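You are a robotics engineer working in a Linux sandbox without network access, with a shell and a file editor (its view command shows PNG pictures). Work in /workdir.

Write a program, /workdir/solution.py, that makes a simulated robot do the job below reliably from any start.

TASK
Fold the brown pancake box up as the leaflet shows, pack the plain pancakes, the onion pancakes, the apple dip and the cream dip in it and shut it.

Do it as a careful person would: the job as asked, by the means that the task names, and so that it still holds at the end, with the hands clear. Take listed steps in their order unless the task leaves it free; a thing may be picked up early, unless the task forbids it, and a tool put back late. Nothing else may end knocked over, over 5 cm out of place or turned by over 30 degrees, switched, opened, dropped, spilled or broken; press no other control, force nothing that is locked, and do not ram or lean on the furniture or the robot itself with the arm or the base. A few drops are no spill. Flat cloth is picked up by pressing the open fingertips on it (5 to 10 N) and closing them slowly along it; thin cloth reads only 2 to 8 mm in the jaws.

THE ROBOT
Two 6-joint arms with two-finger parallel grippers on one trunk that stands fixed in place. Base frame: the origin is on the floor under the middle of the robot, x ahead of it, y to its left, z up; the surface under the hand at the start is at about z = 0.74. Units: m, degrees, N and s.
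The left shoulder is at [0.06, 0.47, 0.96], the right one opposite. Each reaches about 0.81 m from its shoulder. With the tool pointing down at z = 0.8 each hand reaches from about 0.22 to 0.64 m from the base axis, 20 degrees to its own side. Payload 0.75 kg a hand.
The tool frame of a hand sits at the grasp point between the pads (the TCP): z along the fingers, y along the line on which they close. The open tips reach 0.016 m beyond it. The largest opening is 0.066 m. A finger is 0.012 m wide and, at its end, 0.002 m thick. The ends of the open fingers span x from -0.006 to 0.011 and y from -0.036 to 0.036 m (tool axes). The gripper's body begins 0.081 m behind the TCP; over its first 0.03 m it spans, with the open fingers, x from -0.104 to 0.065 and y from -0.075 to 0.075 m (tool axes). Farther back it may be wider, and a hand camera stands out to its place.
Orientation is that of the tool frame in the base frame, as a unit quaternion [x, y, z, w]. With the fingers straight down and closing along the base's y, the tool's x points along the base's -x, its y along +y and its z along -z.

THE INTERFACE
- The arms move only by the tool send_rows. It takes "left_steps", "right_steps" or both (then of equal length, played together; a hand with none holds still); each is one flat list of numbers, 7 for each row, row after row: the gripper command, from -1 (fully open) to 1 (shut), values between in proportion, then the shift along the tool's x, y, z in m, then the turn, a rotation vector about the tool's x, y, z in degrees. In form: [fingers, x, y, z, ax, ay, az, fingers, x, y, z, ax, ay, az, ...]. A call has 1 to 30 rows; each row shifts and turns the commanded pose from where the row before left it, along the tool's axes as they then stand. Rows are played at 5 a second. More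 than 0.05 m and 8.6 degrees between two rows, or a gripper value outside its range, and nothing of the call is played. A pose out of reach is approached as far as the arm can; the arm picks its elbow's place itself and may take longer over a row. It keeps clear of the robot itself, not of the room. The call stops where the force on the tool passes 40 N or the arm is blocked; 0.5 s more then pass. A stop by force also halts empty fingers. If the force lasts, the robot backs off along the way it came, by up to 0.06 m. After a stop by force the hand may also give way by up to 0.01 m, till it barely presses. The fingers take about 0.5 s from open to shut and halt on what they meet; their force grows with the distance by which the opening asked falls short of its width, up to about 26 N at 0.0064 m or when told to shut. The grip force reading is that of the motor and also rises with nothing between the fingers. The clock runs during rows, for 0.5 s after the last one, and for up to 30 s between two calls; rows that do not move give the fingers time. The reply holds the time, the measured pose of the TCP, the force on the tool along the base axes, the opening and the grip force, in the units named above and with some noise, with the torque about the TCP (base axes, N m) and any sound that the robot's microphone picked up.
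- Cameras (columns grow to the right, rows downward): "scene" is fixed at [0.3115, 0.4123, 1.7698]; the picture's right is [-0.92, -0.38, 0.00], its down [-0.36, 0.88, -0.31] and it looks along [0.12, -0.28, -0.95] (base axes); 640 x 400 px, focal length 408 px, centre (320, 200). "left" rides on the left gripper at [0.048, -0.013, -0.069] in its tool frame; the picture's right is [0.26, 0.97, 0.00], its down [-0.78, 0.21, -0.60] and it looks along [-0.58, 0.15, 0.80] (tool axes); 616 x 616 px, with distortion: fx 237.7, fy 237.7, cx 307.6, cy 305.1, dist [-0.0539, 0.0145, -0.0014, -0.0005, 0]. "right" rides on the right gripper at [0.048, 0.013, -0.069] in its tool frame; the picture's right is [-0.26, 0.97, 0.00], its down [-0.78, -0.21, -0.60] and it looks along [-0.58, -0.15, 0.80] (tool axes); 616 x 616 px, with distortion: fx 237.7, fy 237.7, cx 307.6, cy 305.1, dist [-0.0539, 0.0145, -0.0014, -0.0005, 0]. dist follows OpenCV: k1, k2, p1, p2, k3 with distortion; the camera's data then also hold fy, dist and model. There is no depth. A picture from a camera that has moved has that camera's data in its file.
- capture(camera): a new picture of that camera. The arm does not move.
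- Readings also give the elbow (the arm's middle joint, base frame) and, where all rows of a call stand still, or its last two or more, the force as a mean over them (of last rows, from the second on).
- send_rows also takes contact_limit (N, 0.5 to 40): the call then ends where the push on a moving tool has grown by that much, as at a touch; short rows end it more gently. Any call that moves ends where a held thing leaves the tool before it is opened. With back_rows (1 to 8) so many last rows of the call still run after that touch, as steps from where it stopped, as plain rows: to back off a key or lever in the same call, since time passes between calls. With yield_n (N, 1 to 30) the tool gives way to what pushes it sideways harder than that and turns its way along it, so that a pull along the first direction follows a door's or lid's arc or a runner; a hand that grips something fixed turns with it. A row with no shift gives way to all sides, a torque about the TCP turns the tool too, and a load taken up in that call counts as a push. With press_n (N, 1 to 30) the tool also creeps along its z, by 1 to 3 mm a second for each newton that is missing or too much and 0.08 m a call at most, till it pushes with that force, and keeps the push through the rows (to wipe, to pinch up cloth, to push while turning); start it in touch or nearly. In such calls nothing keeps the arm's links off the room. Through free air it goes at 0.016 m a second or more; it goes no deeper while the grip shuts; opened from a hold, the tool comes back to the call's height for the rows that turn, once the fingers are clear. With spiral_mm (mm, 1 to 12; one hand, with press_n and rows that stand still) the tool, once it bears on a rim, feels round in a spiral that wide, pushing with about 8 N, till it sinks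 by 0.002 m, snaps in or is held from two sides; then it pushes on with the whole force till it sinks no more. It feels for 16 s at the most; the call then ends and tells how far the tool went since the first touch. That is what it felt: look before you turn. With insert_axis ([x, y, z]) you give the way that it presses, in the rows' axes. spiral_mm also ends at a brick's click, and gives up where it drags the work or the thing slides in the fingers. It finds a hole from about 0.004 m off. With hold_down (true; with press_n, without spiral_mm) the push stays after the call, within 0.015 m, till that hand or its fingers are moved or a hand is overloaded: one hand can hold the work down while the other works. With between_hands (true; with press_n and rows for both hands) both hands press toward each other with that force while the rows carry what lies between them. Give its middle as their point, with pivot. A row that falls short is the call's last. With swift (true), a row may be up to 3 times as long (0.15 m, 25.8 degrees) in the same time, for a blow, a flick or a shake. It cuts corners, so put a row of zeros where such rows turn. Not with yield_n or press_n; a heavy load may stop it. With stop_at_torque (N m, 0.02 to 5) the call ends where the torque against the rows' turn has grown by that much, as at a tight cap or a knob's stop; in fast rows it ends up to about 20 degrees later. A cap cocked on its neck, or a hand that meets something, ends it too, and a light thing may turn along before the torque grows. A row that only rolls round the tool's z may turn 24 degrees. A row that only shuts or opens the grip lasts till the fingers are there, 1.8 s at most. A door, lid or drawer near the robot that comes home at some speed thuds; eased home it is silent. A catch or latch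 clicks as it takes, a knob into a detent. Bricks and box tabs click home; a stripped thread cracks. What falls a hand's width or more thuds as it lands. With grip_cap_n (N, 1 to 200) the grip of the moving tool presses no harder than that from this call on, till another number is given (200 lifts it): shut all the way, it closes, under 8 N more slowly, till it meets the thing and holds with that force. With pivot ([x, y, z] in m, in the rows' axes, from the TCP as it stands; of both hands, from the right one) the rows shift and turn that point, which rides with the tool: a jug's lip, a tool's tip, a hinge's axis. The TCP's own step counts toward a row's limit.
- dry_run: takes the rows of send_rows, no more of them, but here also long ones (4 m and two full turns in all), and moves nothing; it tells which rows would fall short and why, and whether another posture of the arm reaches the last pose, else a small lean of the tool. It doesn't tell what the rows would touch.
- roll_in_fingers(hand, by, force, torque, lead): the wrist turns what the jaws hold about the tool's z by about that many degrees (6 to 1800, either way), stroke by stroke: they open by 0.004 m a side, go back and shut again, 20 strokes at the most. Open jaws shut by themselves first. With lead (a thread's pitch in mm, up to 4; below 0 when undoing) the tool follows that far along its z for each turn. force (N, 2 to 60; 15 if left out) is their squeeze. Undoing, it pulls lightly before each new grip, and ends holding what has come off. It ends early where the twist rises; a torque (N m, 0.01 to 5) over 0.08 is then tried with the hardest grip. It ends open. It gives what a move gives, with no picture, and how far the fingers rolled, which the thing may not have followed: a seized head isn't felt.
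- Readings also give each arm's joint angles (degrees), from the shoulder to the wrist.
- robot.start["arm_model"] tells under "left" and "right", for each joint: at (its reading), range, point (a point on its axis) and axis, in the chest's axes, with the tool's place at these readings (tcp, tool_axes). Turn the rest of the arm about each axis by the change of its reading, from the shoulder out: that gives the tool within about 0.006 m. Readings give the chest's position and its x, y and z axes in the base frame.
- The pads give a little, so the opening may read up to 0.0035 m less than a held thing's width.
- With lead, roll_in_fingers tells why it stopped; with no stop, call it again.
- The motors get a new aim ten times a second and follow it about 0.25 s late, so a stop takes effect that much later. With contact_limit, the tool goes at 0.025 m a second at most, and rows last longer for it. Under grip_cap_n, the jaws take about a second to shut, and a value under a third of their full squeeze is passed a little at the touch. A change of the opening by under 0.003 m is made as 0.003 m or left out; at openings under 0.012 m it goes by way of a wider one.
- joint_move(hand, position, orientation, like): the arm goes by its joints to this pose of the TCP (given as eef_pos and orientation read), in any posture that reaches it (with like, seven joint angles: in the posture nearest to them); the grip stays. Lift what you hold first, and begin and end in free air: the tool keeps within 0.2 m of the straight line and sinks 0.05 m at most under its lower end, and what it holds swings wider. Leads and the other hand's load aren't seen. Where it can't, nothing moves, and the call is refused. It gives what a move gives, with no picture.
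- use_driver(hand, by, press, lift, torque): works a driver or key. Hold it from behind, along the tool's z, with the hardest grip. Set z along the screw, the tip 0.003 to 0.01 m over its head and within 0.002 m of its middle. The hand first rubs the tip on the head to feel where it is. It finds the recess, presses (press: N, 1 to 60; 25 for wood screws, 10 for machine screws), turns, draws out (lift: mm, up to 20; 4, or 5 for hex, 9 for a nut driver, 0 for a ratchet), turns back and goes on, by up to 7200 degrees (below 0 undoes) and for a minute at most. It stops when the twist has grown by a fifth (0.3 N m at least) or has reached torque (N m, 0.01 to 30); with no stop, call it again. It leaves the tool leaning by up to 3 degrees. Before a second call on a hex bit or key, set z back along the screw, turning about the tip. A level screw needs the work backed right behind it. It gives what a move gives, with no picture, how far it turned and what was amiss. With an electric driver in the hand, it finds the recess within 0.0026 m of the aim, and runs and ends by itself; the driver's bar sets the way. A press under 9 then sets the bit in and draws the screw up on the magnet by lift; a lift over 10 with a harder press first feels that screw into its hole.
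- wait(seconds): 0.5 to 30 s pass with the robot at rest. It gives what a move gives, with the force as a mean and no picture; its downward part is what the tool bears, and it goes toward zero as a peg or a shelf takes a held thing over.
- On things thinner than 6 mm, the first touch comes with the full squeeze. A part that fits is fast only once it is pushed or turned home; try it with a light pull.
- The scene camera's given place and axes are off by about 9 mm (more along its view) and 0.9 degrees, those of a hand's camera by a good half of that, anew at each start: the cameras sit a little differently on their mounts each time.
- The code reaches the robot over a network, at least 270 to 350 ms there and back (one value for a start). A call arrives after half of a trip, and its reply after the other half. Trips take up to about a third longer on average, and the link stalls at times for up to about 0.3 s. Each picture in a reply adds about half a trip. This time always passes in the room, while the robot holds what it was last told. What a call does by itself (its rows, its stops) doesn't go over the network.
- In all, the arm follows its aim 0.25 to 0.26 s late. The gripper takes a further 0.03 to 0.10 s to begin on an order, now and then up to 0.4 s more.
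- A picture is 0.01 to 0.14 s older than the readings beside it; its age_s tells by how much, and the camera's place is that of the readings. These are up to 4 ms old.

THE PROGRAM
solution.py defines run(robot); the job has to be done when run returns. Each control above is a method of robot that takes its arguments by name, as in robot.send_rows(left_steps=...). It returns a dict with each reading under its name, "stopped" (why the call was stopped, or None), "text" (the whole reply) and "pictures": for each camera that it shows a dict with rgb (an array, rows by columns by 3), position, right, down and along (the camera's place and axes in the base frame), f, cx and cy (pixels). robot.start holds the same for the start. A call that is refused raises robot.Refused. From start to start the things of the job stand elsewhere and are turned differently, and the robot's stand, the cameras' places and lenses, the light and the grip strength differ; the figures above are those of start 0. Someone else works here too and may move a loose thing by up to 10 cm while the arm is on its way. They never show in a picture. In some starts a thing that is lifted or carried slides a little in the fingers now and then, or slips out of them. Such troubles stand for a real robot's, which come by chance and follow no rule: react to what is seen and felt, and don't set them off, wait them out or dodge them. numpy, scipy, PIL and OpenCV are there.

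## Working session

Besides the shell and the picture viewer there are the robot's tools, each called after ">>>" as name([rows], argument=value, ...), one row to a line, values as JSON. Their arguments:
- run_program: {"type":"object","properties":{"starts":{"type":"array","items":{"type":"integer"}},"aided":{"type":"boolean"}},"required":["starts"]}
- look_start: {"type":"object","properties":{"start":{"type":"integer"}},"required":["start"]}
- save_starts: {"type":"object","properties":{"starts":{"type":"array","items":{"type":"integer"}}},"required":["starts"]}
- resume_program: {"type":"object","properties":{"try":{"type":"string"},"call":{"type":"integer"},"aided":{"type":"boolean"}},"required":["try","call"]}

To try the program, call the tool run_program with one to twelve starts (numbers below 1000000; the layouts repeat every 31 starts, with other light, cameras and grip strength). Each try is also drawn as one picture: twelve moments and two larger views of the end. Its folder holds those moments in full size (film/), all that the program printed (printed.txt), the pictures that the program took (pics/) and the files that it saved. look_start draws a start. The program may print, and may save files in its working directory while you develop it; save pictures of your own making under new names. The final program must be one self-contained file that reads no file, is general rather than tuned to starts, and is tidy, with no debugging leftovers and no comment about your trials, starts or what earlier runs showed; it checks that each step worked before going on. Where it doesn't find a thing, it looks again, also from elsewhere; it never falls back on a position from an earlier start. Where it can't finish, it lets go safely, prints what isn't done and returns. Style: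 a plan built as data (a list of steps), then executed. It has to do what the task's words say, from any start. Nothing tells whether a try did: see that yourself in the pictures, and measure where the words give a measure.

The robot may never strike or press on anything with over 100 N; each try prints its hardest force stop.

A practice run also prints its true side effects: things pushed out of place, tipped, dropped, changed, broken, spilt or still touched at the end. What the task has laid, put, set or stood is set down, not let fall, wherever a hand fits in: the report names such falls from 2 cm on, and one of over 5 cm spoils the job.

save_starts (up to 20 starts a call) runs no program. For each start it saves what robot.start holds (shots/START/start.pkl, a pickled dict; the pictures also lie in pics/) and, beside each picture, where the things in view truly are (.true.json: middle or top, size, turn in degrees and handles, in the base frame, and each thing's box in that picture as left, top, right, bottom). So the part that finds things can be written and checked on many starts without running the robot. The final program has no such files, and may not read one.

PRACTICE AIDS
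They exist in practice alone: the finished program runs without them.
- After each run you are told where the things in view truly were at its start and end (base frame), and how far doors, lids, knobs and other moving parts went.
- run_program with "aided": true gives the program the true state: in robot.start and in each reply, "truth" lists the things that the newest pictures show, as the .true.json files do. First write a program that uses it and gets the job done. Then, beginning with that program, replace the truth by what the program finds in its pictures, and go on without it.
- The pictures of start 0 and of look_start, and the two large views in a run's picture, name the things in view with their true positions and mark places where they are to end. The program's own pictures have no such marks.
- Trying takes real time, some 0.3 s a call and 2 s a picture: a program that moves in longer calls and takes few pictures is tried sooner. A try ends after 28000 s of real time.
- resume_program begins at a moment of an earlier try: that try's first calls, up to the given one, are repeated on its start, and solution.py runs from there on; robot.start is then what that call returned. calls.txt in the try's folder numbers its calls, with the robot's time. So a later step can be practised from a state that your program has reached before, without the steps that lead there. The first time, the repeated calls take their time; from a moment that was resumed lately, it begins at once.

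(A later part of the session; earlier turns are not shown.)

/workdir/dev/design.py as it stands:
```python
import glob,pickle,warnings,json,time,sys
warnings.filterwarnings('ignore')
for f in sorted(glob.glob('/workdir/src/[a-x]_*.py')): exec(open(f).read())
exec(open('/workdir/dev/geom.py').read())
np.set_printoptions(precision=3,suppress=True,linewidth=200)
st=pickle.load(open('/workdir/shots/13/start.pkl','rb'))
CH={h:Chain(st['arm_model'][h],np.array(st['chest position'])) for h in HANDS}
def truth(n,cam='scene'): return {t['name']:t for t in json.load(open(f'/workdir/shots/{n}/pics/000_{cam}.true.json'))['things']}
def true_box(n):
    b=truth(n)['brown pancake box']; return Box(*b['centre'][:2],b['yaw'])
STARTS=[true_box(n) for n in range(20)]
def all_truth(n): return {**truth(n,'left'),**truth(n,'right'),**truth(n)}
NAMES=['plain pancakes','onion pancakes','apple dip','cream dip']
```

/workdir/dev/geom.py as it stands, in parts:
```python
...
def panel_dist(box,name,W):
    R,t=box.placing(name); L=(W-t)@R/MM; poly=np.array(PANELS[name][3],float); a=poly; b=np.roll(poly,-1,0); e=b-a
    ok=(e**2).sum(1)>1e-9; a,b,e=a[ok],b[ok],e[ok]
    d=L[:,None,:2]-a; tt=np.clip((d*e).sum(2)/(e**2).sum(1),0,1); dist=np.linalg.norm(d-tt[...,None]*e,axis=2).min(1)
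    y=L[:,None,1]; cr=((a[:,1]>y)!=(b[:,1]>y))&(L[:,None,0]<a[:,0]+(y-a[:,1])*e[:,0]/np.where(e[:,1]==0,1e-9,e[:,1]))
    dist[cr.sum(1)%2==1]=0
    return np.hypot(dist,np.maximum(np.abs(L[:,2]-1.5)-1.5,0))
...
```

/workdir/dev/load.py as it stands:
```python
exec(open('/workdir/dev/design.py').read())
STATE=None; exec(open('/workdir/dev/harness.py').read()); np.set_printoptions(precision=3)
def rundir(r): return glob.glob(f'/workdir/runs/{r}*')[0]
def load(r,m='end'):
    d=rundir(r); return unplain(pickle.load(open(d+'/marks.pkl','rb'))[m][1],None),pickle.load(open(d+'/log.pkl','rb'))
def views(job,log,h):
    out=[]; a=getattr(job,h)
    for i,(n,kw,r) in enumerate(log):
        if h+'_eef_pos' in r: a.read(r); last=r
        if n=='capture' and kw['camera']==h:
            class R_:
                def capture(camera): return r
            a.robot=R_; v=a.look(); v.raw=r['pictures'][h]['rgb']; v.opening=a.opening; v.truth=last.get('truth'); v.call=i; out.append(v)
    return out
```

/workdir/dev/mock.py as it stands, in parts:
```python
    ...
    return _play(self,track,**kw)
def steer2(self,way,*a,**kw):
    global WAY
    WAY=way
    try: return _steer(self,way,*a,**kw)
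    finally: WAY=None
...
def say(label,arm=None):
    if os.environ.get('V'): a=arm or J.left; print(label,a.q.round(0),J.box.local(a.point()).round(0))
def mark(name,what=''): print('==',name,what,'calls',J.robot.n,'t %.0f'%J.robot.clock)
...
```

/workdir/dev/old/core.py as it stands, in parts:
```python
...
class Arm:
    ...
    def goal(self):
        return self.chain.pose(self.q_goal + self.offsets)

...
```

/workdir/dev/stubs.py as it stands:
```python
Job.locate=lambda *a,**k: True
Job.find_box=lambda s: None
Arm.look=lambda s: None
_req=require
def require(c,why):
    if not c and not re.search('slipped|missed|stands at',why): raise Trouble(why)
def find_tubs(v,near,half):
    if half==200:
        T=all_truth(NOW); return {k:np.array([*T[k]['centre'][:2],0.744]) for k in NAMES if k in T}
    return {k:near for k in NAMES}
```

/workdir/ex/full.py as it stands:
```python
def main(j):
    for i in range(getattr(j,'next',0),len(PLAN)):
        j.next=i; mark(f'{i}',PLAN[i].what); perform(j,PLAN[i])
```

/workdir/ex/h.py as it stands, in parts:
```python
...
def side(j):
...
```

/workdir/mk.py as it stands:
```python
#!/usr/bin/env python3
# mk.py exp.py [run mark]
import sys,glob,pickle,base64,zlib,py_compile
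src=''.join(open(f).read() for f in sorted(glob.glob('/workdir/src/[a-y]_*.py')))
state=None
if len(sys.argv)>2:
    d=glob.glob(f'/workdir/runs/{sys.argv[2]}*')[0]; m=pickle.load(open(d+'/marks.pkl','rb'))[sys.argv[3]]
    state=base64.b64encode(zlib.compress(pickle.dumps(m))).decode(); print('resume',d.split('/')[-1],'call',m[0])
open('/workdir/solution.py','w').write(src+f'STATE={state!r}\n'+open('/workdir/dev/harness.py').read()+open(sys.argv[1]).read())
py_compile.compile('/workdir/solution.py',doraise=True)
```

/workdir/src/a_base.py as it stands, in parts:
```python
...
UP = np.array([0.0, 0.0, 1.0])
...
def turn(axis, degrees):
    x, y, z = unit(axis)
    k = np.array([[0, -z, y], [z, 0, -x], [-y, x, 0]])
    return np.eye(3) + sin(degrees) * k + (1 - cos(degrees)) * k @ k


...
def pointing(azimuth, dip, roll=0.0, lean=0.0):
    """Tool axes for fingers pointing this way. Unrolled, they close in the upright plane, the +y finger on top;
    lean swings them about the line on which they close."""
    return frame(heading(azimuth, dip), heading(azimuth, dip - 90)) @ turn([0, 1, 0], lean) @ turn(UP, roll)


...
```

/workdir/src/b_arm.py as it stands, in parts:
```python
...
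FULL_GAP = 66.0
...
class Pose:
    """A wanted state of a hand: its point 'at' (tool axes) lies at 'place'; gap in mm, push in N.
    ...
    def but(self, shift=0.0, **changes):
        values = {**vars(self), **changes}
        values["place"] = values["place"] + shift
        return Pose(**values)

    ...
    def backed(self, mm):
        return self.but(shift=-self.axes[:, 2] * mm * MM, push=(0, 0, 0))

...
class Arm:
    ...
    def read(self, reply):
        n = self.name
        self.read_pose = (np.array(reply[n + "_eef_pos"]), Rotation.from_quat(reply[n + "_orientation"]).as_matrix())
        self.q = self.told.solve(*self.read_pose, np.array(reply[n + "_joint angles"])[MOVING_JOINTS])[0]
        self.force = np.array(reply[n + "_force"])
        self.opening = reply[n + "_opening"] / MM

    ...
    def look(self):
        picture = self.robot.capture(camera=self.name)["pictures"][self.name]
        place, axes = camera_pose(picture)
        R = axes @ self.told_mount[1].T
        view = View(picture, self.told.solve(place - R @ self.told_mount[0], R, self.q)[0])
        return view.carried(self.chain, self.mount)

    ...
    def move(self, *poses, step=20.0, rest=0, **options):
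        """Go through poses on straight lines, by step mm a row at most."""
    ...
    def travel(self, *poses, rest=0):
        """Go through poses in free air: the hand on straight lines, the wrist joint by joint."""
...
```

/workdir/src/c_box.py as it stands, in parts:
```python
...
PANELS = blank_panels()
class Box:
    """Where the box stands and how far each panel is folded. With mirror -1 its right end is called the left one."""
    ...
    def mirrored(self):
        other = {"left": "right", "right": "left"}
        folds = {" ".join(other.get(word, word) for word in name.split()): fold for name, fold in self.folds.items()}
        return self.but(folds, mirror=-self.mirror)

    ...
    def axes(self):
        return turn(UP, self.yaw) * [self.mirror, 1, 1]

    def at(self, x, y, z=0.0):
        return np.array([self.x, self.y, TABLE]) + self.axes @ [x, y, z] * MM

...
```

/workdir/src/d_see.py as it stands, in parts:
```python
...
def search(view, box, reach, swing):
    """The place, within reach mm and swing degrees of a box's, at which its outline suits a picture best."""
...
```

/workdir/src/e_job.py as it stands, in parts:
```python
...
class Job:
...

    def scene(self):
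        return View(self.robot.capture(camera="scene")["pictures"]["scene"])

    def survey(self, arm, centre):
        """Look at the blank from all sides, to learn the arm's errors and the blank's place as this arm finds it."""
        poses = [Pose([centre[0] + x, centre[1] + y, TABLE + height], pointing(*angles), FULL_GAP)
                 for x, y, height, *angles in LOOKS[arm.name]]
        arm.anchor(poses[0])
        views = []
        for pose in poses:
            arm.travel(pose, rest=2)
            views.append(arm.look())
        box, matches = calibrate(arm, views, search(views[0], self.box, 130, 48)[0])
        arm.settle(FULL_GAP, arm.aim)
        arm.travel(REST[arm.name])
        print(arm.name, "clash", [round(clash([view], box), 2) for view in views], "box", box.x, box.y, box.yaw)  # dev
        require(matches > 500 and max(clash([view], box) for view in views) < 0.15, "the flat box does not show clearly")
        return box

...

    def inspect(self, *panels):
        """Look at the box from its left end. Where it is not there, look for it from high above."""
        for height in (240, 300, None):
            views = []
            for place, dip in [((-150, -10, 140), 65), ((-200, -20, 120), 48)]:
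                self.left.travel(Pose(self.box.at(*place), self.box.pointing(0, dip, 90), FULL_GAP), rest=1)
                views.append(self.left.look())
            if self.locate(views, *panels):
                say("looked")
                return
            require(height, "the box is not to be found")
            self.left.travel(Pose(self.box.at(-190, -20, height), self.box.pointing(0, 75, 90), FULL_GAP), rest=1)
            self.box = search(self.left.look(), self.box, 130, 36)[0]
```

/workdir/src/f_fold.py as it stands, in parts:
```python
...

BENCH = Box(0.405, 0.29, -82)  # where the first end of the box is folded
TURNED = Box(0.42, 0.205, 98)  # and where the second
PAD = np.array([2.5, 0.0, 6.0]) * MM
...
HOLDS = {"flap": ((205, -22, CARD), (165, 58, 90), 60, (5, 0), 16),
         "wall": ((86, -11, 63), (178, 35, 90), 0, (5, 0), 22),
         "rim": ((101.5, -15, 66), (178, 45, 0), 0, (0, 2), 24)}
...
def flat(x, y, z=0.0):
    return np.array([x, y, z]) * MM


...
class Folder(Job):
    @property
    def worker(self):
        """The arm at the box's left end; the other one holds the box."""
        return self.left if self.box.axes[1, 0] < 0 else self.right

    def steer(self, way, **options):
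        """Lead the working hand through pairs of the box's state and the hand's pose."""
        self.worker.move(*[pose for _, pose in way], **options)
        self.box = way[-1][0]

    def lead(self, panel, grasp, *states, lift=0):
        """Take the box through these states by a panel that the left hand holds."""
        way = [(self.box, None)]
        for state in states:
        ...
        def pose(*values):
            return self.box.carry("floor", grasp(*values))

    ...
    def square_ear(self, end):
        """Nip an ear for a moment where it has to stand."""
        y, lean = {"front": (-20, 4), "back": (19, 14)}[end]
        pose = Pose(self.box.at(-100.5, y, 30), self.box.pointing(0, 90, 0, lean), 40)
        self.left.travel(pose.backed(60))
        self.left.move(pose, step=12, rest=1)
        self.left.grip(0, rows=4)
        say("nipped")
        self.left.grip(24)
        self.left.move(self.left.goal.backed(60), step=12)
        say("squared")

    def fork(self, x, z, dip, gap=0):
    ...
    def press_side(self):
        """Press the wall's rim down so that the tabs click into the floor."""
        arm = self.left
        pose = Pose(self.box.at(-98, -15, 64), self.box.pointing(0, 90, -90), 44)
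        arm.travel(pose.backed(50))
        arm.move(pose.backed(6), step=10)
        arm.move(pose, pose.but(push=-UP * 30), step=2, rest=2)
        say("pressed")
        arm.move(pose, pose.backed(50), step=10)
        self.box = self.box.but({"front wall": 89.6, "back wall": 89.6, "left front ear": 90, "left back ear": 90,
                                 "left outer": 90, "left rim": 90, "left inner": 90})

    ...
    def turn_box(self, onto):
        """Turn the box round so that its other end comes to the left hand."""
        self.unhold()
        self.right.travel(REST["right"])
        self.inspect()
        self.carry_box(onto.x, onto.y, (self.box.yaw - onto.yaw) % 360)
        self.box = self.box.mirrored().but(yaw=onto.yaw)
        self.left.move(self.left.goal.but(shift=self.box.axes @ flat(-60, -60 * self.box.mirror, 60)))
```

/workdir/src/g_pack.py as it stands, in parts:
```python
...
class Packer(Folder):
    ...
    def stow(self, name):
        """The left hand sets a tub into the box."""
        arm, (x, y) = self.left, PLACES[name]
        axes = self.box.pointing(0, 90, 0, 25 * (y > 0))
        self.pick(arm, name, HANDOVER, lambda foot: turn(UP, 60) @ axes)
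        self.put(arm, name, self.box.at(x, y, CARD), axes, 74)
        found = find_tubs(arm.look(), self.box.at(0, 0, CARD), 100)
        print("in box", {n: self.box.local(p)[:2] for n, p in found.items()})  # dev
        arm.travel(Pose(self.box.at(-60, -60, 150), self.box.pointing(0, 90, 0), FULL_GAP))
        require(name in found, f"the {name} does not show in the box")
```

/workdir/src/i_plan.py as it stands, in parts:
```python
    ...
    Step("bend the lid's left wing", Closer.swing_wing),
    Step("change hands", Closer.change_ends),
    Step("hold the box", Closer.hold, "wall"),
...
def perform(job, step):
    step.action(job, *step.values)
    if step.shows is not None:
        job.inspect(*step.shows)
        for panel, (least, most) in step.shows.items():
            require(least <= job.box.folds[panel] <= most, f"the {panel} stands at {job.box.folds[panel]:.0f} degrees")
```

```bash
cd /workdir && python3 - <<'E'
s=open('src/e_job.py').read()
s=s.replace('''            views = []
            for place, dip in [((-150, -10, 140), 65), ((-200, -20, 120), 48)]:
                self.left.travel(Pose(self.box.at(*place), self.box.pointing(0, dip, 90), FULL_GAP), rest=1)
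                views.append(self.left.look())
''','''            views = [self.view(-150, -10, 140, 65), self.view(-200, -20, 120, 48)]
''')
s=s.replace('''            self.left.travel(Pose(self.box.at(-190, -20, height), self.box.pointing(0, 75, 90), FULL_GAP), rest=1)
            self.box = search(self.left.look(), self.box, 130, 36)[0]
''','''            self.box = search(self.view(-190, -20, height, 75), self.box, 130, 36)[0]
''')
s=s.replace('''    def inspect(self, *panels):''','''    def view(self, x, y, z, dip):
        """A picture that the left hand takes of the end of the box on its side."""
        box = self.box if self.worker is self.left else self.box.mirrored()
        self.left.travel(Pose(box.at(x, y, z), box.pointing(0, dip, 90), FULL_GAP), rest=1)
        return self.left.look()

    def inspect(self, *panels):''')
s=s.replace('''    def scene(self):''','''    @property
    def worker(self):
        """The arm at what is called the box's left end; the other one holds the box."""
        return self.left if self.box.axes[1, 0] < 0 else self.right

    def scene(self):''')
open('src/e_job.py','w').write(s)
s=open('src/f_fold.py').read()
a=s.index('    @property\n    def worker'); b=s.index('    def steer')
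s=s[:a]+s[b:]
open('src/f_fold.py','w').write(s)
s=open('src/h_lid.py').read()
s=s.replace('''        self.inspect()
        self.box = self.box.mirrored()''','''        self.box = self.box.mirrored()''')
open('src/h_lid.py','w').write(s)
s=open('src/i_plan.py').read()
s=s.replace('Closer.change_ends)','Closer.change_ends, shows={})')
open('src/i_plan.py','w').write(s)
E
sed -i 's/^Job.find_box=.*/PLAN[0].action=lambda s: None/' dev/stubs.py
time python3 dev/mock.py ex/full.py 13 | cut -c1-230
```

```text
start 13
== 0 find the flat box calls 2 t 0
== 1 lift the left back ear calls 2 t 0
== 2 raise the back wall calls 10 t 19
  ! l perform:65/raise_back_wall:98 table:5(finger@11/12)
  ! l perform:65/raise_back_wall:100 table:6(rail@0/4)
  ! l perform:65/raise_back_wall:109 left back ear:7(finger@0/16) table:6(rail@0/16)
  ! l perform:65/raise_back_wall:111 table:8(rail@0/3)
  ! l perform:65/raise_back_wall:112 table:5(rail@0/1)
  ! l perform:65/raise_back_wall:113 left back ear:7(finger@0/3) table:5(rail@0/3)
  ! l perform:65/raise_back_wall:116 left wing:6(cam@4/5)
  ! l perform:65/raise_back_wall:116 left wing:6(cam@1/5)
  ! l perform:65/raise_back_wall:118 left wing:6(cam@0/9)
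  ! l perform:65/raise_back_wall:120 left back ear:8(finger@16/32) left wing:6(cam@22/32)
  ! l perform:65/raise_back_wall:123 left wing:6(cam@0/3)
== 3 lift the front wall calls 31 t 70
== 4 crease the front wall calls 41 t 100
== 5 lift the left inner wall calls 51 t 139
  ! l perform:65/pinch_up:77 left front ear:2(cam@12/13) front wall:6(cam@12/13)
  ! l perform:65/pinch_up:80 left front ear:3(cam@0/7)
== 6 crease the back wall calls 59 t 159
== 7 swing in the left back ear calls 69 t 194
  ! l swing_ear:198/stroke:150 front wall:8(d405@37/38)
  ! l perform:65/swing_ear:199 front wall:8(d405@0/3)
  ! l swing_ear:201/stroke:150 front wall:8(d405@0/23)
== 8 swing in the left front ear calls 76 t 220
  ! l swing_ear:196/approach:50 left front ear:8(finger@8/9) guard:1(d405@8/9)
  ! l swing_ear:198/stroke:150 guard:1(d405@0/38) left back ear:4(finger@32/38) left front ear:4(finger@37/38) front wall:6(finger@37/38)
  ! l perform:65/swing_ear:199 front wall:6(finger@0/3) left front ear:4(finger@0/3)
  ! l swing_ear:201/stroke:150 front wall:6(finger@0/23) left front ear:4(finger@0/23) left back ear:4(finger@7/23)
== 9 square the left back ear calls 85 t 247
== 10 square the left front ear calls 91 t 264
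== 11 stand the back wall upright calls 96 t 272
  ! l push_wall:171/approach:49 left wing:7(rail@11/50) tuck:0(d405@15/50)
== 12 stand the front wall upright calls 105 t 300
== 13 raise the left outer wall calls 113 t 324
  ! l perform:65/raise_side:233 left front ear:4(finger@7/10)
  ! l perform:65/raise_side:236 left front ear:5(finger@0/19)
== 14 roll the left inner wall down calls 120 t 349
  ! l perform:65/roll_side:255 left front ear:6(finger@0/3)
  ! l perform:65/roll_side:257 left front ear:6(finger@0/3)
  ! l perform:65/roll_side:258 left front ear:1(finger@8/12)
== 15 press the left tabs home calls 130 t 372
== 16 turn the box round calls 134 t 384
  ! l inspect:84/view:78 tuck:0(d405@8/27)
  ! l turn_box:298/carry_box:282 lid:4(d405@4/5) left wing:4(d405@4/5)
  ! l turn_box:298/carry_box:283 lid:4(d405@0/3) left wing:4(d405@0/3)
  ! l turn_box:298/carry_box:285 lid:4(d405@0/1) left wing:4(d405@0/1)
  ! l turn_box:298/carry_box:286 lid:4(d405@36/45) left wing:4(d405@37/45)
  ! l turn_box:298/carry_box:288 lid:4(d405@1/3) left wing:4(d405@1/3)
  ! l turn_box:298/carry_box:289 lid:4(d405@0/3) left wing:4(d405@0/3)
  ! l turn_box:298/carry_box:290 lid:6(d405@0/5) left wing:6(d405@0/5)
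  ! l perform:65/turn_box:300 tuck:1(d405@2/6)
  ! l inspect:84/view:78 tuck:0(finger@3/40) lid:0(tip@8/40)
== 17 hold the box calls 152 t 435
  ! r perform:65/hold:137  LIMIT 2 [45. 68. 39. 58. 52. 97.]
  ! r perform:65/hold:138  LIMIT 2 [45. 68. 38. 58. 52. 96.]
MOCK: out of reach right [0.438 0.101 0.779] 0.006413664191472141 [46. 70. 39. 56. 52. 96.]
MOCK: out of reach right [0.436 0.097 0.769] 0.01396040083357657 [46. 70. 39. 55. 52. 96.]
MOCK: out of reach right [0.436 0.097 0.769] 0.013960400833576534 [46. 70. 39. 55. 52. 96.]
== 18 lift the right inner wall calls 155 t 444
  ! l perform:65/pinch_up:77 left front ear:4(finger@12/13) front wall:7(finger@12/13) tuck:7(forearm@12/13)
  ! l perform:65/pinch_up:80 left front ear:4(finger@0/7)
  ! l perform:65/pinch_up:83 left front ear:4(finger@0/3)
  ! l perform:65/pinch_up:84 left front ear:4(finger@0/8)
== 19 swing in the right back ear calls 165 t 469
  ! l swing_ear:198/stroke:150 left front ear:8(rail@36/38) front wall:8(d405@37/38) left wing:7(cam@37/38)
  ! l perform:65/swing_ear:199 front wall:8(d405@0/3) left front ear:8(rail@0/3) left wing:7(cam@0/3)
  ! l swing_ear:201/stroke:150 front wall:8(d405@0/23) left front ear:8(rail@1/23) left wing:7(cam@0/23)
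== 20 swing in the right front ear calls 172 t 495
  ! l swing_ear:198/stroke:150 left back ear:1(finger@32/38) left front ear:1(finger@37/38) front wall:3(finger@37/38)
  ! l perform:65/swing_ear:199 front wall:3(finger@0/3) left front ear:1(finger@0/3)
  ! l swing_ear:201/stroke:150 front wall:3(finger@0/23) left front ear:1(finger@0/23) left back ear:1(finger@7/23)
== 21 square the right back ear calls 181 t 522
== 22 square the right front ear calls 186 t 533
== 23 raise the right outer wall calls 191 t 541
  ! l perform:65/raise_side:233 left front ear:5(finger@7/10)
  ! l perform:65/raise_side:236 left front ear:5(finger@0/19)
== 24 roll the right inner wall down calls 198 t 565
  ! l perform:65/roll_side:251 front wall:7(finger@3/4)
  ! l perform:65/roll_side:253 front wall:8(finger@0/4)
  ! l perform:65/roll_side:255 left front ear:6(finger@0/3)
  ! l perform:65/roll_side:257 left front ear:6(finger@0/3)
  ! l perform:65/roll_side:258 left front ear:1(finger@8/12)
== 25 press the right tabs home calls 208 t 588
== 26 turn the box back calls 212 t 599
  ! r turn_box:295/unhold:144 right wing:7(rail@0/8) LIMIT 2 [45. 68. 38. 58. 52. 96.]
  ! r turn_box:295/unhold:145  LIMIT 8 [44. 62. 45. 59. 53. 95.]
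== 27 fetch the plain pancakes calls 230 t 651
tubs {'plain pancakes': array([ 0.478, -0.209,  0.744]), 'onion pancakes': array([ 0.578, -0.133,  0.744]), 'apple dip': array([ 0.483, -0.127,  0.744]), 'cream dip': array([ 0.573, -0.215,  0.744])}
spot plain pancakes 90 [ 0.478 -0.209  0.744] 0
spot plain pancakes 40 [ 0.478 -0.209  0.744] 0
  ! r bring:74/put:56  LIMIT 7 [69. 63. 42. -0. 61. -0.]
  ! r bring:74/put:57  LIMIT 6 [69. 64. 42. -0. 60. -0.]
  ! r bring:74/put:59  LIMIT 6 [69. 64. 42. -0. 60. -0.]
== 28 pack the plain pancakes calls 243 t 680
spot plain pancakes 90 [0.285 0.12  0.74 ] 0
spot plain pancakes 40 [0.285 0.12  0.74 ] 0
  ! l stow:81/pick:40 guard:7(rail@0/8)
  ! l stow:82/put:56 lid:8(cam@7/8)
  ! l stow:82/put:57 lid:8(cam@2/4)
  ! l stow:82/put:59 lid:8(cam@0/3) left front ear:7(finger@0/3) left rim:3(finger@0/3) left inner:2(finger@0/3)
  ! l stow:82/put:60 left rim:4(finger@0/9) left inner:3(finger@0/9)
in box {'plain pancakes': array([0., 0.]), 'onion pancakes': array([0., 0.]), 'apple dip': array([0., 0.]), 'cream dip': array([0., 0.])}
== 29 fetch the onion pancakes calls 256 t 711
spot onion pancakes 90 [ 0.578 -0.133  0.744] 0
spot onion pancakes 40 [ 0.578 -0.133  0.744] 0
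== 30 pack the onion pancakes calls 268 t 739
spot onion pancakes 90 [0.285 0.12  0.74 ] 0
spot onion pancakes 40 [0.285 0.12  0.74 ] 0
  ! l stow:81/pick:40 guard:7(rail@0/8)
  ! l stow:82/put:56 lid:8(cam@7/8)
  ! l stow:82/put:57 lid:8(cam@2/4)
  ! l stow:82/put:59 lid:8(cam@0/3) right front ear:7(finger@0/3) right rim:3(finger@0/3) right inner:2(finger@0/3)
  ! l stow:82/put:60 right rim:4(finger@0/9) right inner:3(finger@0/9)
in box {'plain pancakes': array([0., 0.]), 'onion pancakes': array([0., 0.]), 'apple dip': array([0., 0.]), 'cream dip': array([0., 0.])}
== 31 fetch the apple dip calls 280 t 765
spot apple dip 90 [ 0.483 -0.127  0.744] 0
spot apple dip 40 [ 0.483 -0.127  0.744] 0
  ! r bring:74/put:53 arm:5(d405@20/22)
== 32 pack the apple dip calls 292 t 793
spot apple dip 90 [0.285 0.12  0.74 ] 0
spot apple dip 40 [0.285 0.12  0.74 ] 0
  ! l stow:82/put:59 left rim:7(finger@0/3) left inner:6(finger@0/3)
in box {'plain pancakes': array([0., 0.]), 'onion pancakes': array([0., 0.]), 'apple dip': array([0., 0.]), 'cream dip': array([0., 0.])}
== 33 fetch the cream dip calls 304 t 818
spot cream dip 90 [ 0.573 -0.215  0.744] 0
spot cream dip 40 [ 0.573 -0.215  0.744] 0
== 34 pack the cream dip calls 316 t 846
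spot cream dip 90 [0.285 0.12  0.74 ] 0
spot cream dip 40 [0.285 0.12  0.74 ] 0
  ! l stow:82/put:59 right rim:7(finger@0/3) right inner:6(finger@0/3)
in box {'plain pancakes': array([0., 0.]), 'onion pancakes': array([0., 0.]), 'apple dip': array([0., 0.]), 'cream dip': array([0., 0.])}
== 35 look at the box calls 328 t 872
== 36 hold the box calls 331 t 883
== 37 bend the lid's end flap calls 334 t 891
  ! l perform:65/bend_tuck:13 tuck:6(finger@0/3)
  ! l perform:65/bend_tuck:15 tuck:6(finger@31/32)
  ! l perform:65/bend_tuck:17 tuck:6(finger@0/13)
== 38 bend the lid's left wing calls 342 t 911
  ! l swing_wing:41/stroke:150 lid:2(finger@9/10) left wing:2(finger@9/10)
  ! l swing_wing:43/stroke:150 lid:2(finger@0/23) left wing:2(finger@0/23)
== 39 change hands calls 352 t 940
== 40 hold the box calls 357 t 952
== 41 bend the lid's right wing calls 360 t 958
  ! r swing_wing:41/stroke:150 lid:2(finger@9/10) left wing:2(finger@9/10) Q5 20
  ! r swing_wing:43/stroke:150 lid:2(finger@0/23) left wing:2(finger@0/23) Q5 20
== 42 change hands calls 370 t 989
== 43 hold the box calls 375 t 1001
== 44 lower the lid calls 378 t 1008
== 45 shut the lid calls 385 t 1035
== 46 let go calls 396 t 1054
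== end  calls 400 t 1066
real	2m0.421s
user	1m54.386s
sys	0m3.956s
```

```bash
cd /workdir && python3 - <<'E'
s=open('src/f_fold.py').read()
s=s.replace("flat(-60, -60 * self.box.mirror, 60)","flat(-60, -60, 60)")
s=s.replace("TURNED = Box(0.42, 0.205, 98)","TURNED = Box(0.41, 0.195, 98)")
s=s.replace('''        self.left.move(self.left.goal.backed(60), step=12)
        say("squared")''','''        self.left.move(self.left.goal.backed(60), step=12)
        self.left.move(self.left.goal.but(shift=self.box.axes @ flat(-60, -30, 20)))
        say("squared")''')
s=s.replace('''        arm.move(pose, pose.backed(50), step=10)
''','''        arm.move(pose, pose.backed(50), step=10)
        arm.move(pose.backed(60).but(shift=self.box.axes @ flat(-120, -40)))
''')
s=s.replace('''         "wall": ((86, -11, 63), (178, 35, 90), 0, (5, 0), 22),''','''         "wall": ((86, -11, 63), (178, 35, 90), 0, (5, 0), 20),''')
open('src/f_fold.py','w').write(s)
s=open('src/g_pack.py').read()
s=s.replace("self.box.at(-60, -60, 150)","self.box.at(-120, -60, 150)")
open('src/g_pack.py','w').write(s)
E
cat > /tmp/tray.py <<'E'
exec(open('/workdir/dev/design.py').read())
for n in range(20):
    T=all_truth(n); t=T['small red tray']; s=np.array(t['size'][:2])/2; R=turn(UP,t['yaw'])[:2,:2]
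    P=np.array([[a*s[0],b*s[1]] for a in np.linspace(-1,1,21) for b in np.linspace(-1,1,21)])@R.T+t['centre'][:2]; W=np.c_[P,np.full(len(P),0.7415)]
    d=lambda b:min(panel_dist(b,p,W).min() for p in PANELS)
    B=STARTS[n]; print(n,np.round([B.x,B.y,B.yaw],2),'tray',np.round(t['centre'][:2],3),t['yaw'],t['size'],'ymax %.3f'%P[:,1].max(),'start %.0f bench %.0f'%(d(B),d(BENCH)))
E
python3 /tmp/tray.py; python3 dev/mock.py ex/full.py 13 | grep -v '^spot\|^in box\|^tubs' | grep -B1 -E ':[0-3]\(|:-|LIMIT|MOCK|TROUBLE' | cut -c1-200 | grep -v '^--' | grep -E '==|view|approach|turn_box|hold|LIMIT|MOCK|TROUBLE|bring'
```

```text
0 [  0.32   0.24 -58.  ] tray [ 0.341 -0.148] 105.0 [0.17, 0.2, 0.012] ymax -0.040 start 54 bench 91
1 [   0.34    0.3  -124.  ] tray [ 0.377 -0.099] 27.0 [0.17, 0.2, 0.012] ymax 0.029 start 45 bench 21
2 [  0.33   0.26 -89.  ] tray [ 0.433 -0.107] -22.0 [0.17, 0.2, 0.012] ymax 0.018 start 4 bench 31
3 [  0.4    0.26 -79.  ] tray [ 0.462 -0.069] -69.0 [0.17, 0.2, 0.012] ymax 0.046 start 0 bench 28
4 [   0.34    0.26 -106.  ] tray [ 0.411 -0.179] -168.0 [0.17, 0.2, 0.012] ymax -0.064 start 103 bench 122
5 [  0.39   0.27 -78.  ] tray [ 0.495 -0.106] -90.0 [0.17, 0.2, 0.012] ymax -0.021 start 47 bench 69
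6 [  0.3    0.18 -73.  ] tray [ 0.424 -0.253] -71.0 [0.17, 0.2, 0.012] ymax -0.140 start 122 bench 200
7 [  0.34   0.21 -85.  ] tray [ 0.466 -0.165] -23.0 [0.17, 0.2, 0.012] ymax -0.040 start 21 bench 92
8 [  0.35   0.26 -79.  ] tray [ 0.491 -0.084] 75.0 [0.17, 0.2, 0.012] ymax 0.024 start 10 bench 27
9 [  0.45   0.34 -56.  ] tray [ 0.528 -0.047] -4.0 [0.17, 0.2, 0.012] ymax 0.059 start 61 bench 0
10 [   0.31    0.28 -107.  ] tray [ 0.446 -0.081] -58.0 [0.17, 0.2, 0.012] ymax 0.044 start 31 bench 17
11 [  0.35   0.17 -55.  ] tray [ 0.508 -0.212] -71.0 [0.17, 0.2, 0.012] ymax -0.099 start 81 bench 181
== 5 lift the left inner wall calls 51 t 139
== 8 swing in the left front ear calls 76 t 220
  ! l swing_ear:196/approach:50 left front ear:8(finger@8/9) guard:1(d405@8/9)
== 17 hold the box calls 155 t 441
  ! r perform:65/hold:137  LIMIT 7 [45. 63. 48. 61. 50. 91.]
  ! r perform:65/hold:138  LIMIT 6 [45. 64. 48. 62. 49. 90.]
== 20 swing in the right front ear calls 175 t 500
== 26 turn the box back calls 218 t 610
  ! r turn_box:297/unhold:144 right wing:7(rail@0/7) LIMIT 6 [45. 64. 48. 62. 49. 90.]
== 27 fetch the plain pancakes calls 236 t 662
  ! r bring:74/put:56  LIMIT 7 [69. 63. 42. -0. 61. -0.]
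  ! r bring:74/put:57  LIMIT 6 [69. 64. 42. -0. 60. -0.]
  ! r bring:74/put:59  LIMIT 6 [69. 64. 42. -0. 60. -0.]
== 38 bend the lid's left wing calls 348 t 923
== 41 bend the lid's right wing calls 366 t 969Traceback (most recent call last):
  File "/tmp/tray.py", line 3, in <module>
    T=all_truth(n); t=T['small red tray']; s=np.array(t['size'][:2])/2; R=turn(UP,t['yaw'])[:2,:2]
                      ~^^^^^^^^^^^^^^^^^^
KeyError: 'small red tray'
```

```bash
cd /workdir && sed -i 's/BENCH = Box(0.405, 0.29, -82)/BENCH = Box(0.405, 0.30, -82)/' src/f_fold.py && cat > ex/part.py <<'E'
def main(j):
    import os
    for i in range(int(os.environ.get('N',17))):
        mark(f'{i}',PLAN[i].what); perform(j,PLAN[i])
E
python3 dev/mock.py ex/part.py 2 | grep -E ':[0-3]\(|:-|LIMIT|MOCK|TROUBLE|Q5' | cut -c1-200; ./mk.py ex/full.py
```

```text
  ! l perform:65/pinch_up:77 left front ear:2(cam@12/13) front wall:6(cam@12/13)
  ! l perform:65/pinch_up:80 left front ear:3(cam@0/7)
  ! l swing_ear:196/approach:50 left front ear:8(finger@8/9) guard:1(d405@8/9)
  ! l swing_ear:198/stroke:150 guard:1(d405@0/38) left back ear:4(finger@32/38) left front ear:4(finger@37/38) front wall:6(finger@37/38)
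  ! l perform:65/roll_side:259 left front ear:1(finger@8/12)
```

>>> run_program(starts=[2], aided=true)

```text
start 2: the program ran to its end; ended at 336 s after 123 calls; force stops 0; side effects: cake box right inner is still touched; picture: runs/054_start2/film.png
truly, at the start (base frame, m): brown pancake box middle [0.328, 0.255, 0.741], turned -89.0 degrees; plain pancakes middle [0.412, -0.047, 0.757], turned -22.0 degrees; brown pancake box inside top [0.332, 0.255, 0.743], turned -89.0 degrees; onion pancakes middle [0.453, -0.167, 0.757], turned -22.0 degrees; apple dip middle [0.488, -0.077, 0.757], turned -22.0 degrees; cream dip middle [0.377, -0.136, 0.757], turned -22.0 degrees; brown pancake box back wall middle [0.429, 0.256, 0.741], turned to -0.0 degrees (shut 90.0, open 0.0); brown pancake box lid middle [0.527, 0.257, 0.741], turned to 0.0 degrees (shut 90.0, open 0.0); brown pancake box left back ear middle [0.426, 0.387, 0.741], turned to 0.0 degrees (shut 90.0, open 0.0); brown pancake box right inner wall middle [0.33, 0.051, 0.741], turned to 0.0 degrees (shut 90.0, open 0.0); brown pancake box left lid wing middle [0.528, 0.373, 0.741], turned to 0.0 degrees (shut 90.0, open 0.0); brown pancake box right back ear middle [0.429, 0.125, 0.741], turned to 0.0 degrees (shut 90.0, open 0.0); brown pancake box left outer wall middle [0.326, 0.39, 0.741], turned to 0.0 degrees (shut 90.0, open 0.0); brown pancake box right wall top middle [0.33, 0.085, 0.741], turned to 0.0 degrees (shut 90.0, open 0.0); brown pancake box right lid wing middle [0.531, 0.142, 0.741], turned to 0.0 degrees (shut 90.0, open 0.0); small red tray middle [0.433, -0.107, 0.746], turned -22.0 degrees
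truly, at the end (base frame, m): brown pancake box middle [0.403, 0.291, 0.742], turned -84.0 degrees; plain pancakes middle [0.412, -0.047, 0.757], turned -21.0 degrees; brown pancake box inside top [0.407, 0.292, 0.743], turned -84.0 degrees; onion pancakes middle [0.453, -0.167, 0.757], turned -21.0 degrees; apple dip middle [0.488, -0.077, 0.757], turned -21.0 degrees; cream dip middle [0.377, -0.136, 0.757], turned -21.0 degrees; brown pancake box right inner wall middle [0.423, 0.088, 0.741], turned to 0.2 degrees (shut 90.0, open 0.0); brown pancake box left front ear middle [0.313, 0.414, 0.771], turned to -1.2 degrees (shut 90.0, open 0.0); brown pancake box right wall top middle [0.42, 0.122, 0.741], turned to -0.2 degrees (shut 90.0, open 0.0); brown pancake box right outer wall middle [0.416, 0.157, 0.742], turned to -0.0 degrees (shut 90.0, open 0.0); brown pancake box right front ear middle [0.339, 0.153, 0.771], turned to -1.2 degrees (shut 90.0, open 0.0); brown pancake box left wall top middle [0.386, 0.46, 0.742], turned to -0.3 degrees (shut 90.0, open 0.0); brown pancake box left outer wall middle [0.389, 0.426, 0.742], turned to 0.0 degrees (shut 90.0, open 0.0); brown pancake box left inner wall middle [0.382, 0.492, 0.753], turned to 22.4 degrees (shut 90.0, open 0.0); brown pancake box right back ear middle [0.503, 0.17, 0.765], turned to 0.1 degrees (shut 90.0, open 0.0); brown pancake box front wall middle [0.327, 0.284, 0.772], turned to 76.5 degrees (shut 90.0, open 0.0)
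truly, parts that move: brown pancake box back wall turns from 90 (shut) to 0 (open) degrees: -0 at the start, -0 to 58.9 on the way, 51.8 at the end; brown pancake box lid turns from 90 (shut) to 0 (open) degrees: 0 at the start, 0 to 0 on the way, -0 at the end; brown pancake box left back ear turns from 90 (shut) to 0 (open) degrees: 0 at the start, 0 to 51.4 on the way, 31.3 at the end; brown pancake box right inner wall turns from 90 (shut) to 0 (open) degrees: 0 at the start, 0 to 1.6 on the way, 0.2 at the end; brown pancake box left lid wing turns from 90 (shut) to 0 (open) degrees: 0 at the start, 0 to 0 on the way, 0 at the end; brown pancake box right back ear turns from 90 (shut) to 0 (open) degrees: 0 at the start, 0 to 0.2 on the way, 0.1 at the end; brown pancake box left outer wall turns from 90 (shut) to 0 (open) degrees: 0 at the start, 0 to 0.8 on the way, 0 at the end; brown pancake box right wall top turns from 90 (shut) to 0 (open) degrees: 0 at the start, -0.2 to 1 on the way, -0.2 at the end
,-0) bw=52 fw=21
locate [-2.02  0.2  -0.33] [0.21 0.18 0.07] 207 clash 0.01 {'front wall': (20, 1)}
#81 looked l(-199,-19,119) e(-0.0,0.1,-0.8) F(0,0,3) op65.7 | d(-1,-6,-0) bw~52 fw~21 lbe=10
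== 4 crease the front wall #81 t=200 d(-1,-6,-0) bw~52 fw~21 lbe=10
#83 behind l(55,-140,16) e(-0.1,-2.4,1.4) F(2,1,4) op43.9 | d(-1,-6,-0) bw=52 fw=21
#86 bent l(55,-40,22) e(0.2,-10.1,-9.3) F(5,1,13) op43.7 | d(1,1,-1) bw=52 fw=138 lfe=-5 rfe=-5
#88 eased l(55,-88,61) e(-0.2,-0.2,-0.1) F(8,7,-5) op43.9 | d(1,1,-1) bw=52 fw=76
locate [ 7.27 -0.64 -1.32] [0.4  0.18 0.1 ] 184 clash 0.01 {'front wall': (77, 0)}
#93 looked l(-200,-32,120) e(1.0,-0.1,0.5) F(2,-3,2) op65.7 | d(-1,-6,0) bw~52 fw~77 lbe=10
== 5 lift the left inner wall #93 t=241 d(-1,-6,0) bw~52 fw~77 lbe=10
locate [-1.89 -0.26 -0.62] [0.74 0.28 0.23] 52 clash 0.00 {}
#98 pinched l(-240,-32,-0) e(-2.2,-0.4,-0.1) F(-3,0,18) op65.5 | d(-4,-4,1) bw~52 fw~77 lbe=10
#99 raised l(-217,-32,52) e(-3.1,-0.4,0.9) F(-6,-3,16) op60.6 | d(-4,-4,1) bw~52 fw~77 lbe=10 liw=49 lwt=3
#100 eased l(-236,-32,30) e(-4.0,-0.4,0.5) F(-1,8,5) op60.4 | d(-4,-4,1) bw~52 fw~77 lbe=10 liw=26
#102 off l(-226,-35,107) e(-2.4,-2.8,-0.3) F(-0,-1,-7) op65.9 | d(-4,-4,1) bw~52 fw~77 lbe=10 liw=22
== 6 crease the back wall #102 t=268 d(-4,-4,1) bw~52 fw~77 lbe=10 liw=22
#104 behind l(-136,148,119) e(-0.5,-1.7,-1.4) F(-4,17,-7) op0.0 | d(-4,-4,1) fw~77 bw=52 lbe=10
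#107 bent l(-82,18,22) e(-4.5,-9.2,-13.7) F(-0,1,4) op0.0 | d(-4,-4,1) fw~77 bw=52 lbe=10 liw=22
#109 eased l(-137,116,136) e(-1.6,-2.3,-0.3) F(2,-13,3) op0.0 | d(-4,-4,1) bw~52 fw~77 lbe=10 liw=22
locate [1.75 3.18 0.65] [0.17 0.26 0.1 ] 154 clash 0.05 {'back wall': (82, 5), 'left inner': (22, 2)}
#114 looked l(-197,-22,121) e(0.1,-2.4,0.7) F(4,-8,2) op65.9 | d(-1,-6,0) bw~52 fw~77 lbe=10 liw=22
== 7 swing in the left back ear #114 t=304 d(-1,-6,0) bw~52 fw~77 lbe=10 liw=22
#116 behind l(-143,103,15) e(-1.8,0.7,1.9) F(-1,3,4) op0.0 | d(-1,-6,0) bw~52 fw~77 lbe=14 liw=22
#119 swung l(-55,47,20) e(-0.5,-2.1,-0.8) F(-2,-7,2) op0.0 | d(-1,-6,0) bw=52 fw=76 lbe=31
#120 eased l(-120,23,24) e(-1.3,-1.7,-0.0) F(2,-6,4) op0.0 | d(-1,-6,0) bw~52 fw~77 lbe=31 liw=22
== 8 swing in the left front ear #121 t=331 d(-1,-6,0) bw~52 fw~77 lbe=31 liw=22
#123 NOTE left hand out of reach, approached as far as the arm can: row 10 (row 10: the arm would meet the robot's body; short by 0.013 m and 0.0 degrees)
TROUBLE the left arm was held up: out of reach
== end  #123 t=336 d(-1,-6,0) bw~52 fw=76 liw=22
```

```bash
cd /workdir && head -52 runs/054_start2/printed.txt | cut -c1-220
```

```text
== 0 find the flat box #0 t=0 d(-12,-51,1) 
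calib [ 0.04 -0.04 -0.12 -0.24 -1.85  0.05 -0.76 -0.41  2.85  2.03 -0.07  0.27 -0.04 14.2  -8.31  0.81] 1757
left clash [np.float64(0.0), np.float64(0.0), np.float64(0.0), np.float64(0.0), np.float64(0.0), np.float64(0.0), np.float64(0.0), np.float64(0.0)] box 0.3344123180085977 0.2543397156893989 -89.18585486561716
calib [ -0.36  -0.38   0.2    2.11   0.44  -0.97  -2.77   4.53  -1.18  -7.62  -0.17   0.45   0.   -19.37  -1.92   2.22] 1482
right clash [np.float64(0.0), np.float64(0.0), np.float64(0.0), np.float64(0.0), np.float64(0.0), np.float64(0.0)] box 0.32268961800406415 0.26006378015576476 -88.96456481370998
twist -0.2212900519071752 shift [ 8.9 -4.7  0. ]
== 1 lift the left back ear #34 t=83 d(-2,-6,0) 
locate [ 0.57 -0.35  0.04] [0.32 0.23 0.09] 100 clash 0.00 {}
#39 pinched l(-165,91,-0) e(0.3,-2.7,-0.0) F(-2,-5,17) op59.5 | d(-1,-7,0) 
#40 raised l(-141,91,51) e(0.5,-3.0,-0.6) F(-6,-8,14) op59.3 | d(-1,-7,0) lbe=51
#41 eased l(-158,93,29) e(0.7,-1.4,0.0) F(4,5,4) op59.3 | d(-2,-7,-1) lbe=26
#43 off l(-151,91,108) e(-0.6,-2.7,0.3) F(-1,-1,-8) op65.9 | d(-2,-8,-1) lbe=22
== 2 raise the back wall #43 t=108 d(-2,-8,-1) lbe=22
locate [ 0.47  1.81 -0.47] [0.35 0.64 0.13] 125 clash 0.01 {}
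#46 around l(-127,106,26) e(0.2,0.1,0.1) F(-1,14,-9) op44.1 | d(-0,-9,-0) lbe=22
locate [ 4.58 12.23 -1.76] [0.83 1.99 0.26] 70 clash 0.05 {}
#48 gripped [-129.5    97.57    1.5 ] l(-116,98,26) e(1.2,-0.2,0.5) F(-1,8,-0) op1.7 | d(12,-14,1) lbe=42
#52 turned l(-121,97,24) e(1.4,-0.4,3.0) F(0,-5,6) op1.9 | d(6,-15,0) lbe=40
#53 10 40 l(-123,93,29) e(-0.2,-1.0,0.2) F(-1,11,-8) op1.9 | d(5,-13,1) bw=8 lbe=40
#54 25 27 l(-128,88,31) e(-1.9,-1.6,0.9) F(-2,10,-7) op2.1 | d(5,-13,1) bw=22 lbe=27
#55 45 7 l(-129,85,29) e(0.2,-1.9,0.7) F(2,-10,6) op2.1 | d(6,-14,0) tilt1 bw=40 lbe=7
#56 62 0 l(-129,82,32) e(0.7,-0.3,0.8) F(-1,10,-6) op2.1 | d(6,-14,0) bw=58
#60 hold r(206,-22,2) e(1.1,-0.3,-1.0) F(-2,3,20) op60.0 | d(7,-13,0) bw~59 fw~1 
#62 eased l(-127,76,35) e(2.0,0.4,3.5) F(3,-7,6) op1.7 | d(7,-10,-1) tilt1 bw~72 fw~1 lbe=5 riw=2 row=-3
#64 released l(-176,-14,115) e(-0.7,1.3,0.3) F(-2,8,-6) op29.8 | d(7,-10,-1) bw~52 fw~1 lbe=10
locate [-3.19 -7.93 -0.85] [0.16 0.19 0.07] 220 clash 0.03 {'back wall': (53, 1)}
#68 looked l(-207,-20,120) e(0.1,-0.7,0.4) F(2,-6,2) op65.7 | d(-1,-6,-0) bw~52 fw~1 lbe=10
== 3 lift the front wall #68 t=162 d(-1,-6,-0) bw~52 fw~1 lbe=10
locate [-0.86 -0.72  0.34] [0.23 0.47 0.13] 66 clash 0.00 {}
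#73 pinched l(53,-132,0) e(-2.2,-1.1,0.1) F(2,2,18) op65.4 | d(-1,-8,-0) bw=52
#74 raised l(53,-115,48) e(-2.3,-2.1,2.5) F(-6,-7,24) op59.9 | d(-1,-8,-0) bw=52 fw=47
#75 eased l(53,-130,26) e(-2.2,-3.2,1.3) F(3,4,9) op59.9 | d(-1,-8,-0) bw=52 fw=24
#77 off l(54,-121,103) e(-1.2,-1.0,-0.1) F(-1,0,-7) op65.7 | d(-1,-8,-0) bw=52 fw=21
locate [-2.02  0.2  -0.33] [0.21 0.18 0.07] 207 clash 0.01 {'front wall': (20, 1)}
#81 looked l(-199,-19,119) e(-0.0,0.1,-0.8) F(0,0,3) op65.7 | d(-1,-6,-0) bw~52 fw~21 lbe=10
== 4 crease the front wall #81 t=200 d(-1,-6,-0) bw~52 fw~21 lbe=10
#83 behind l(55,-140,16) e(-0.1,-2.4,1.4) F(2,1,4) op43.9 | d(-1,-6,-0) bw=52 fw=21
#86 bent l(55,-40,22) e(0.2,-10.1,-9.3) F(5,1,13) op43.7 | d(1,1,-1) bw=52 fw=138 lfe=-5 rfe=-5
#88 eased l(55,-88,61) e(-0.2,-0.2,-0.1) F(8,7,-5) op43.9 | d(1,1,-1) bw=52 fw=76
locate [ 7.27 -0.64 -1.32] [0.4  0.18 0.1 ] 184 clash 0.01 {'front wall': (77, 0)}
#93 looked l(-200,-32,120) e(1.0,-0.1,0.5) F(2,-3,2) op65.7 | d(-1,-6,0) bw~52 fw~77 lbe=10
== 5 lift the left inner wall #93 t=241 d(-1,-6,0) bw~52 fw~77 lbe=10
locate [-1.89 -0.26 -0.62] [0.74 0.28 0.23] 52 clash 0.00 {}
#98 pinched l(-240,-32,-0) e(-2.2,-0.4,-0.1) F(-3,0,18) op65.5 | d(-4,-4,1) bw~52 fw~77 lbe=10
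#99 raised l(-217,-32,52) e(-3.1,-0.4,0.9) F(-6,-3,16) op60.6 | d(-4,-4,1) bw~52 fw~77 lbe=10 liw=49 lwt=3
#100 eased l(-236,-32,30) e(-4.0,-0.4,0.5) F(-1,8,5) op60.4 | d(-4,-4,1) bw~52 fw~77 lbe=10 liw=26
#102 off l(-226,-35,107) e(-2.4,-2.8,-0.3) F(-0,-1,-7) op65.9 | d(-4,-4,1) bw~52 fw~77 lbe=10 liw=22
== 6 crease the back wall #102 t=268 d(-4,-4,1) bw~52 fw~77 lbe=10 liw=22
#104 behind l(-136,148,119) e(-0.5,-1.7,-1.4) F(-4,17,-7) op0.0 | d(-4,-4,1) fw~77 bw=52 lbe=10
#107 bent l(-82,18,22) e(-4.5,-9.2,-13.7) F(-0,1,4) op0.0 | d(-4,-4,1) fw~77 bw=52 lbe=10 liw=22
#109 eased l(-137,116,136) e(-1.6,-2.3,-0.3) F(2,-13,3) op0.0 | d(-4,-4,1) bw~52 fw~77 lbe=10 liw=22
locate [1.75 3.18 0.65] [0.17 0.26 0.1 ] 154 clash 0.05 {'back wall': (82, 5), 'left inner': (22, 2)}
```

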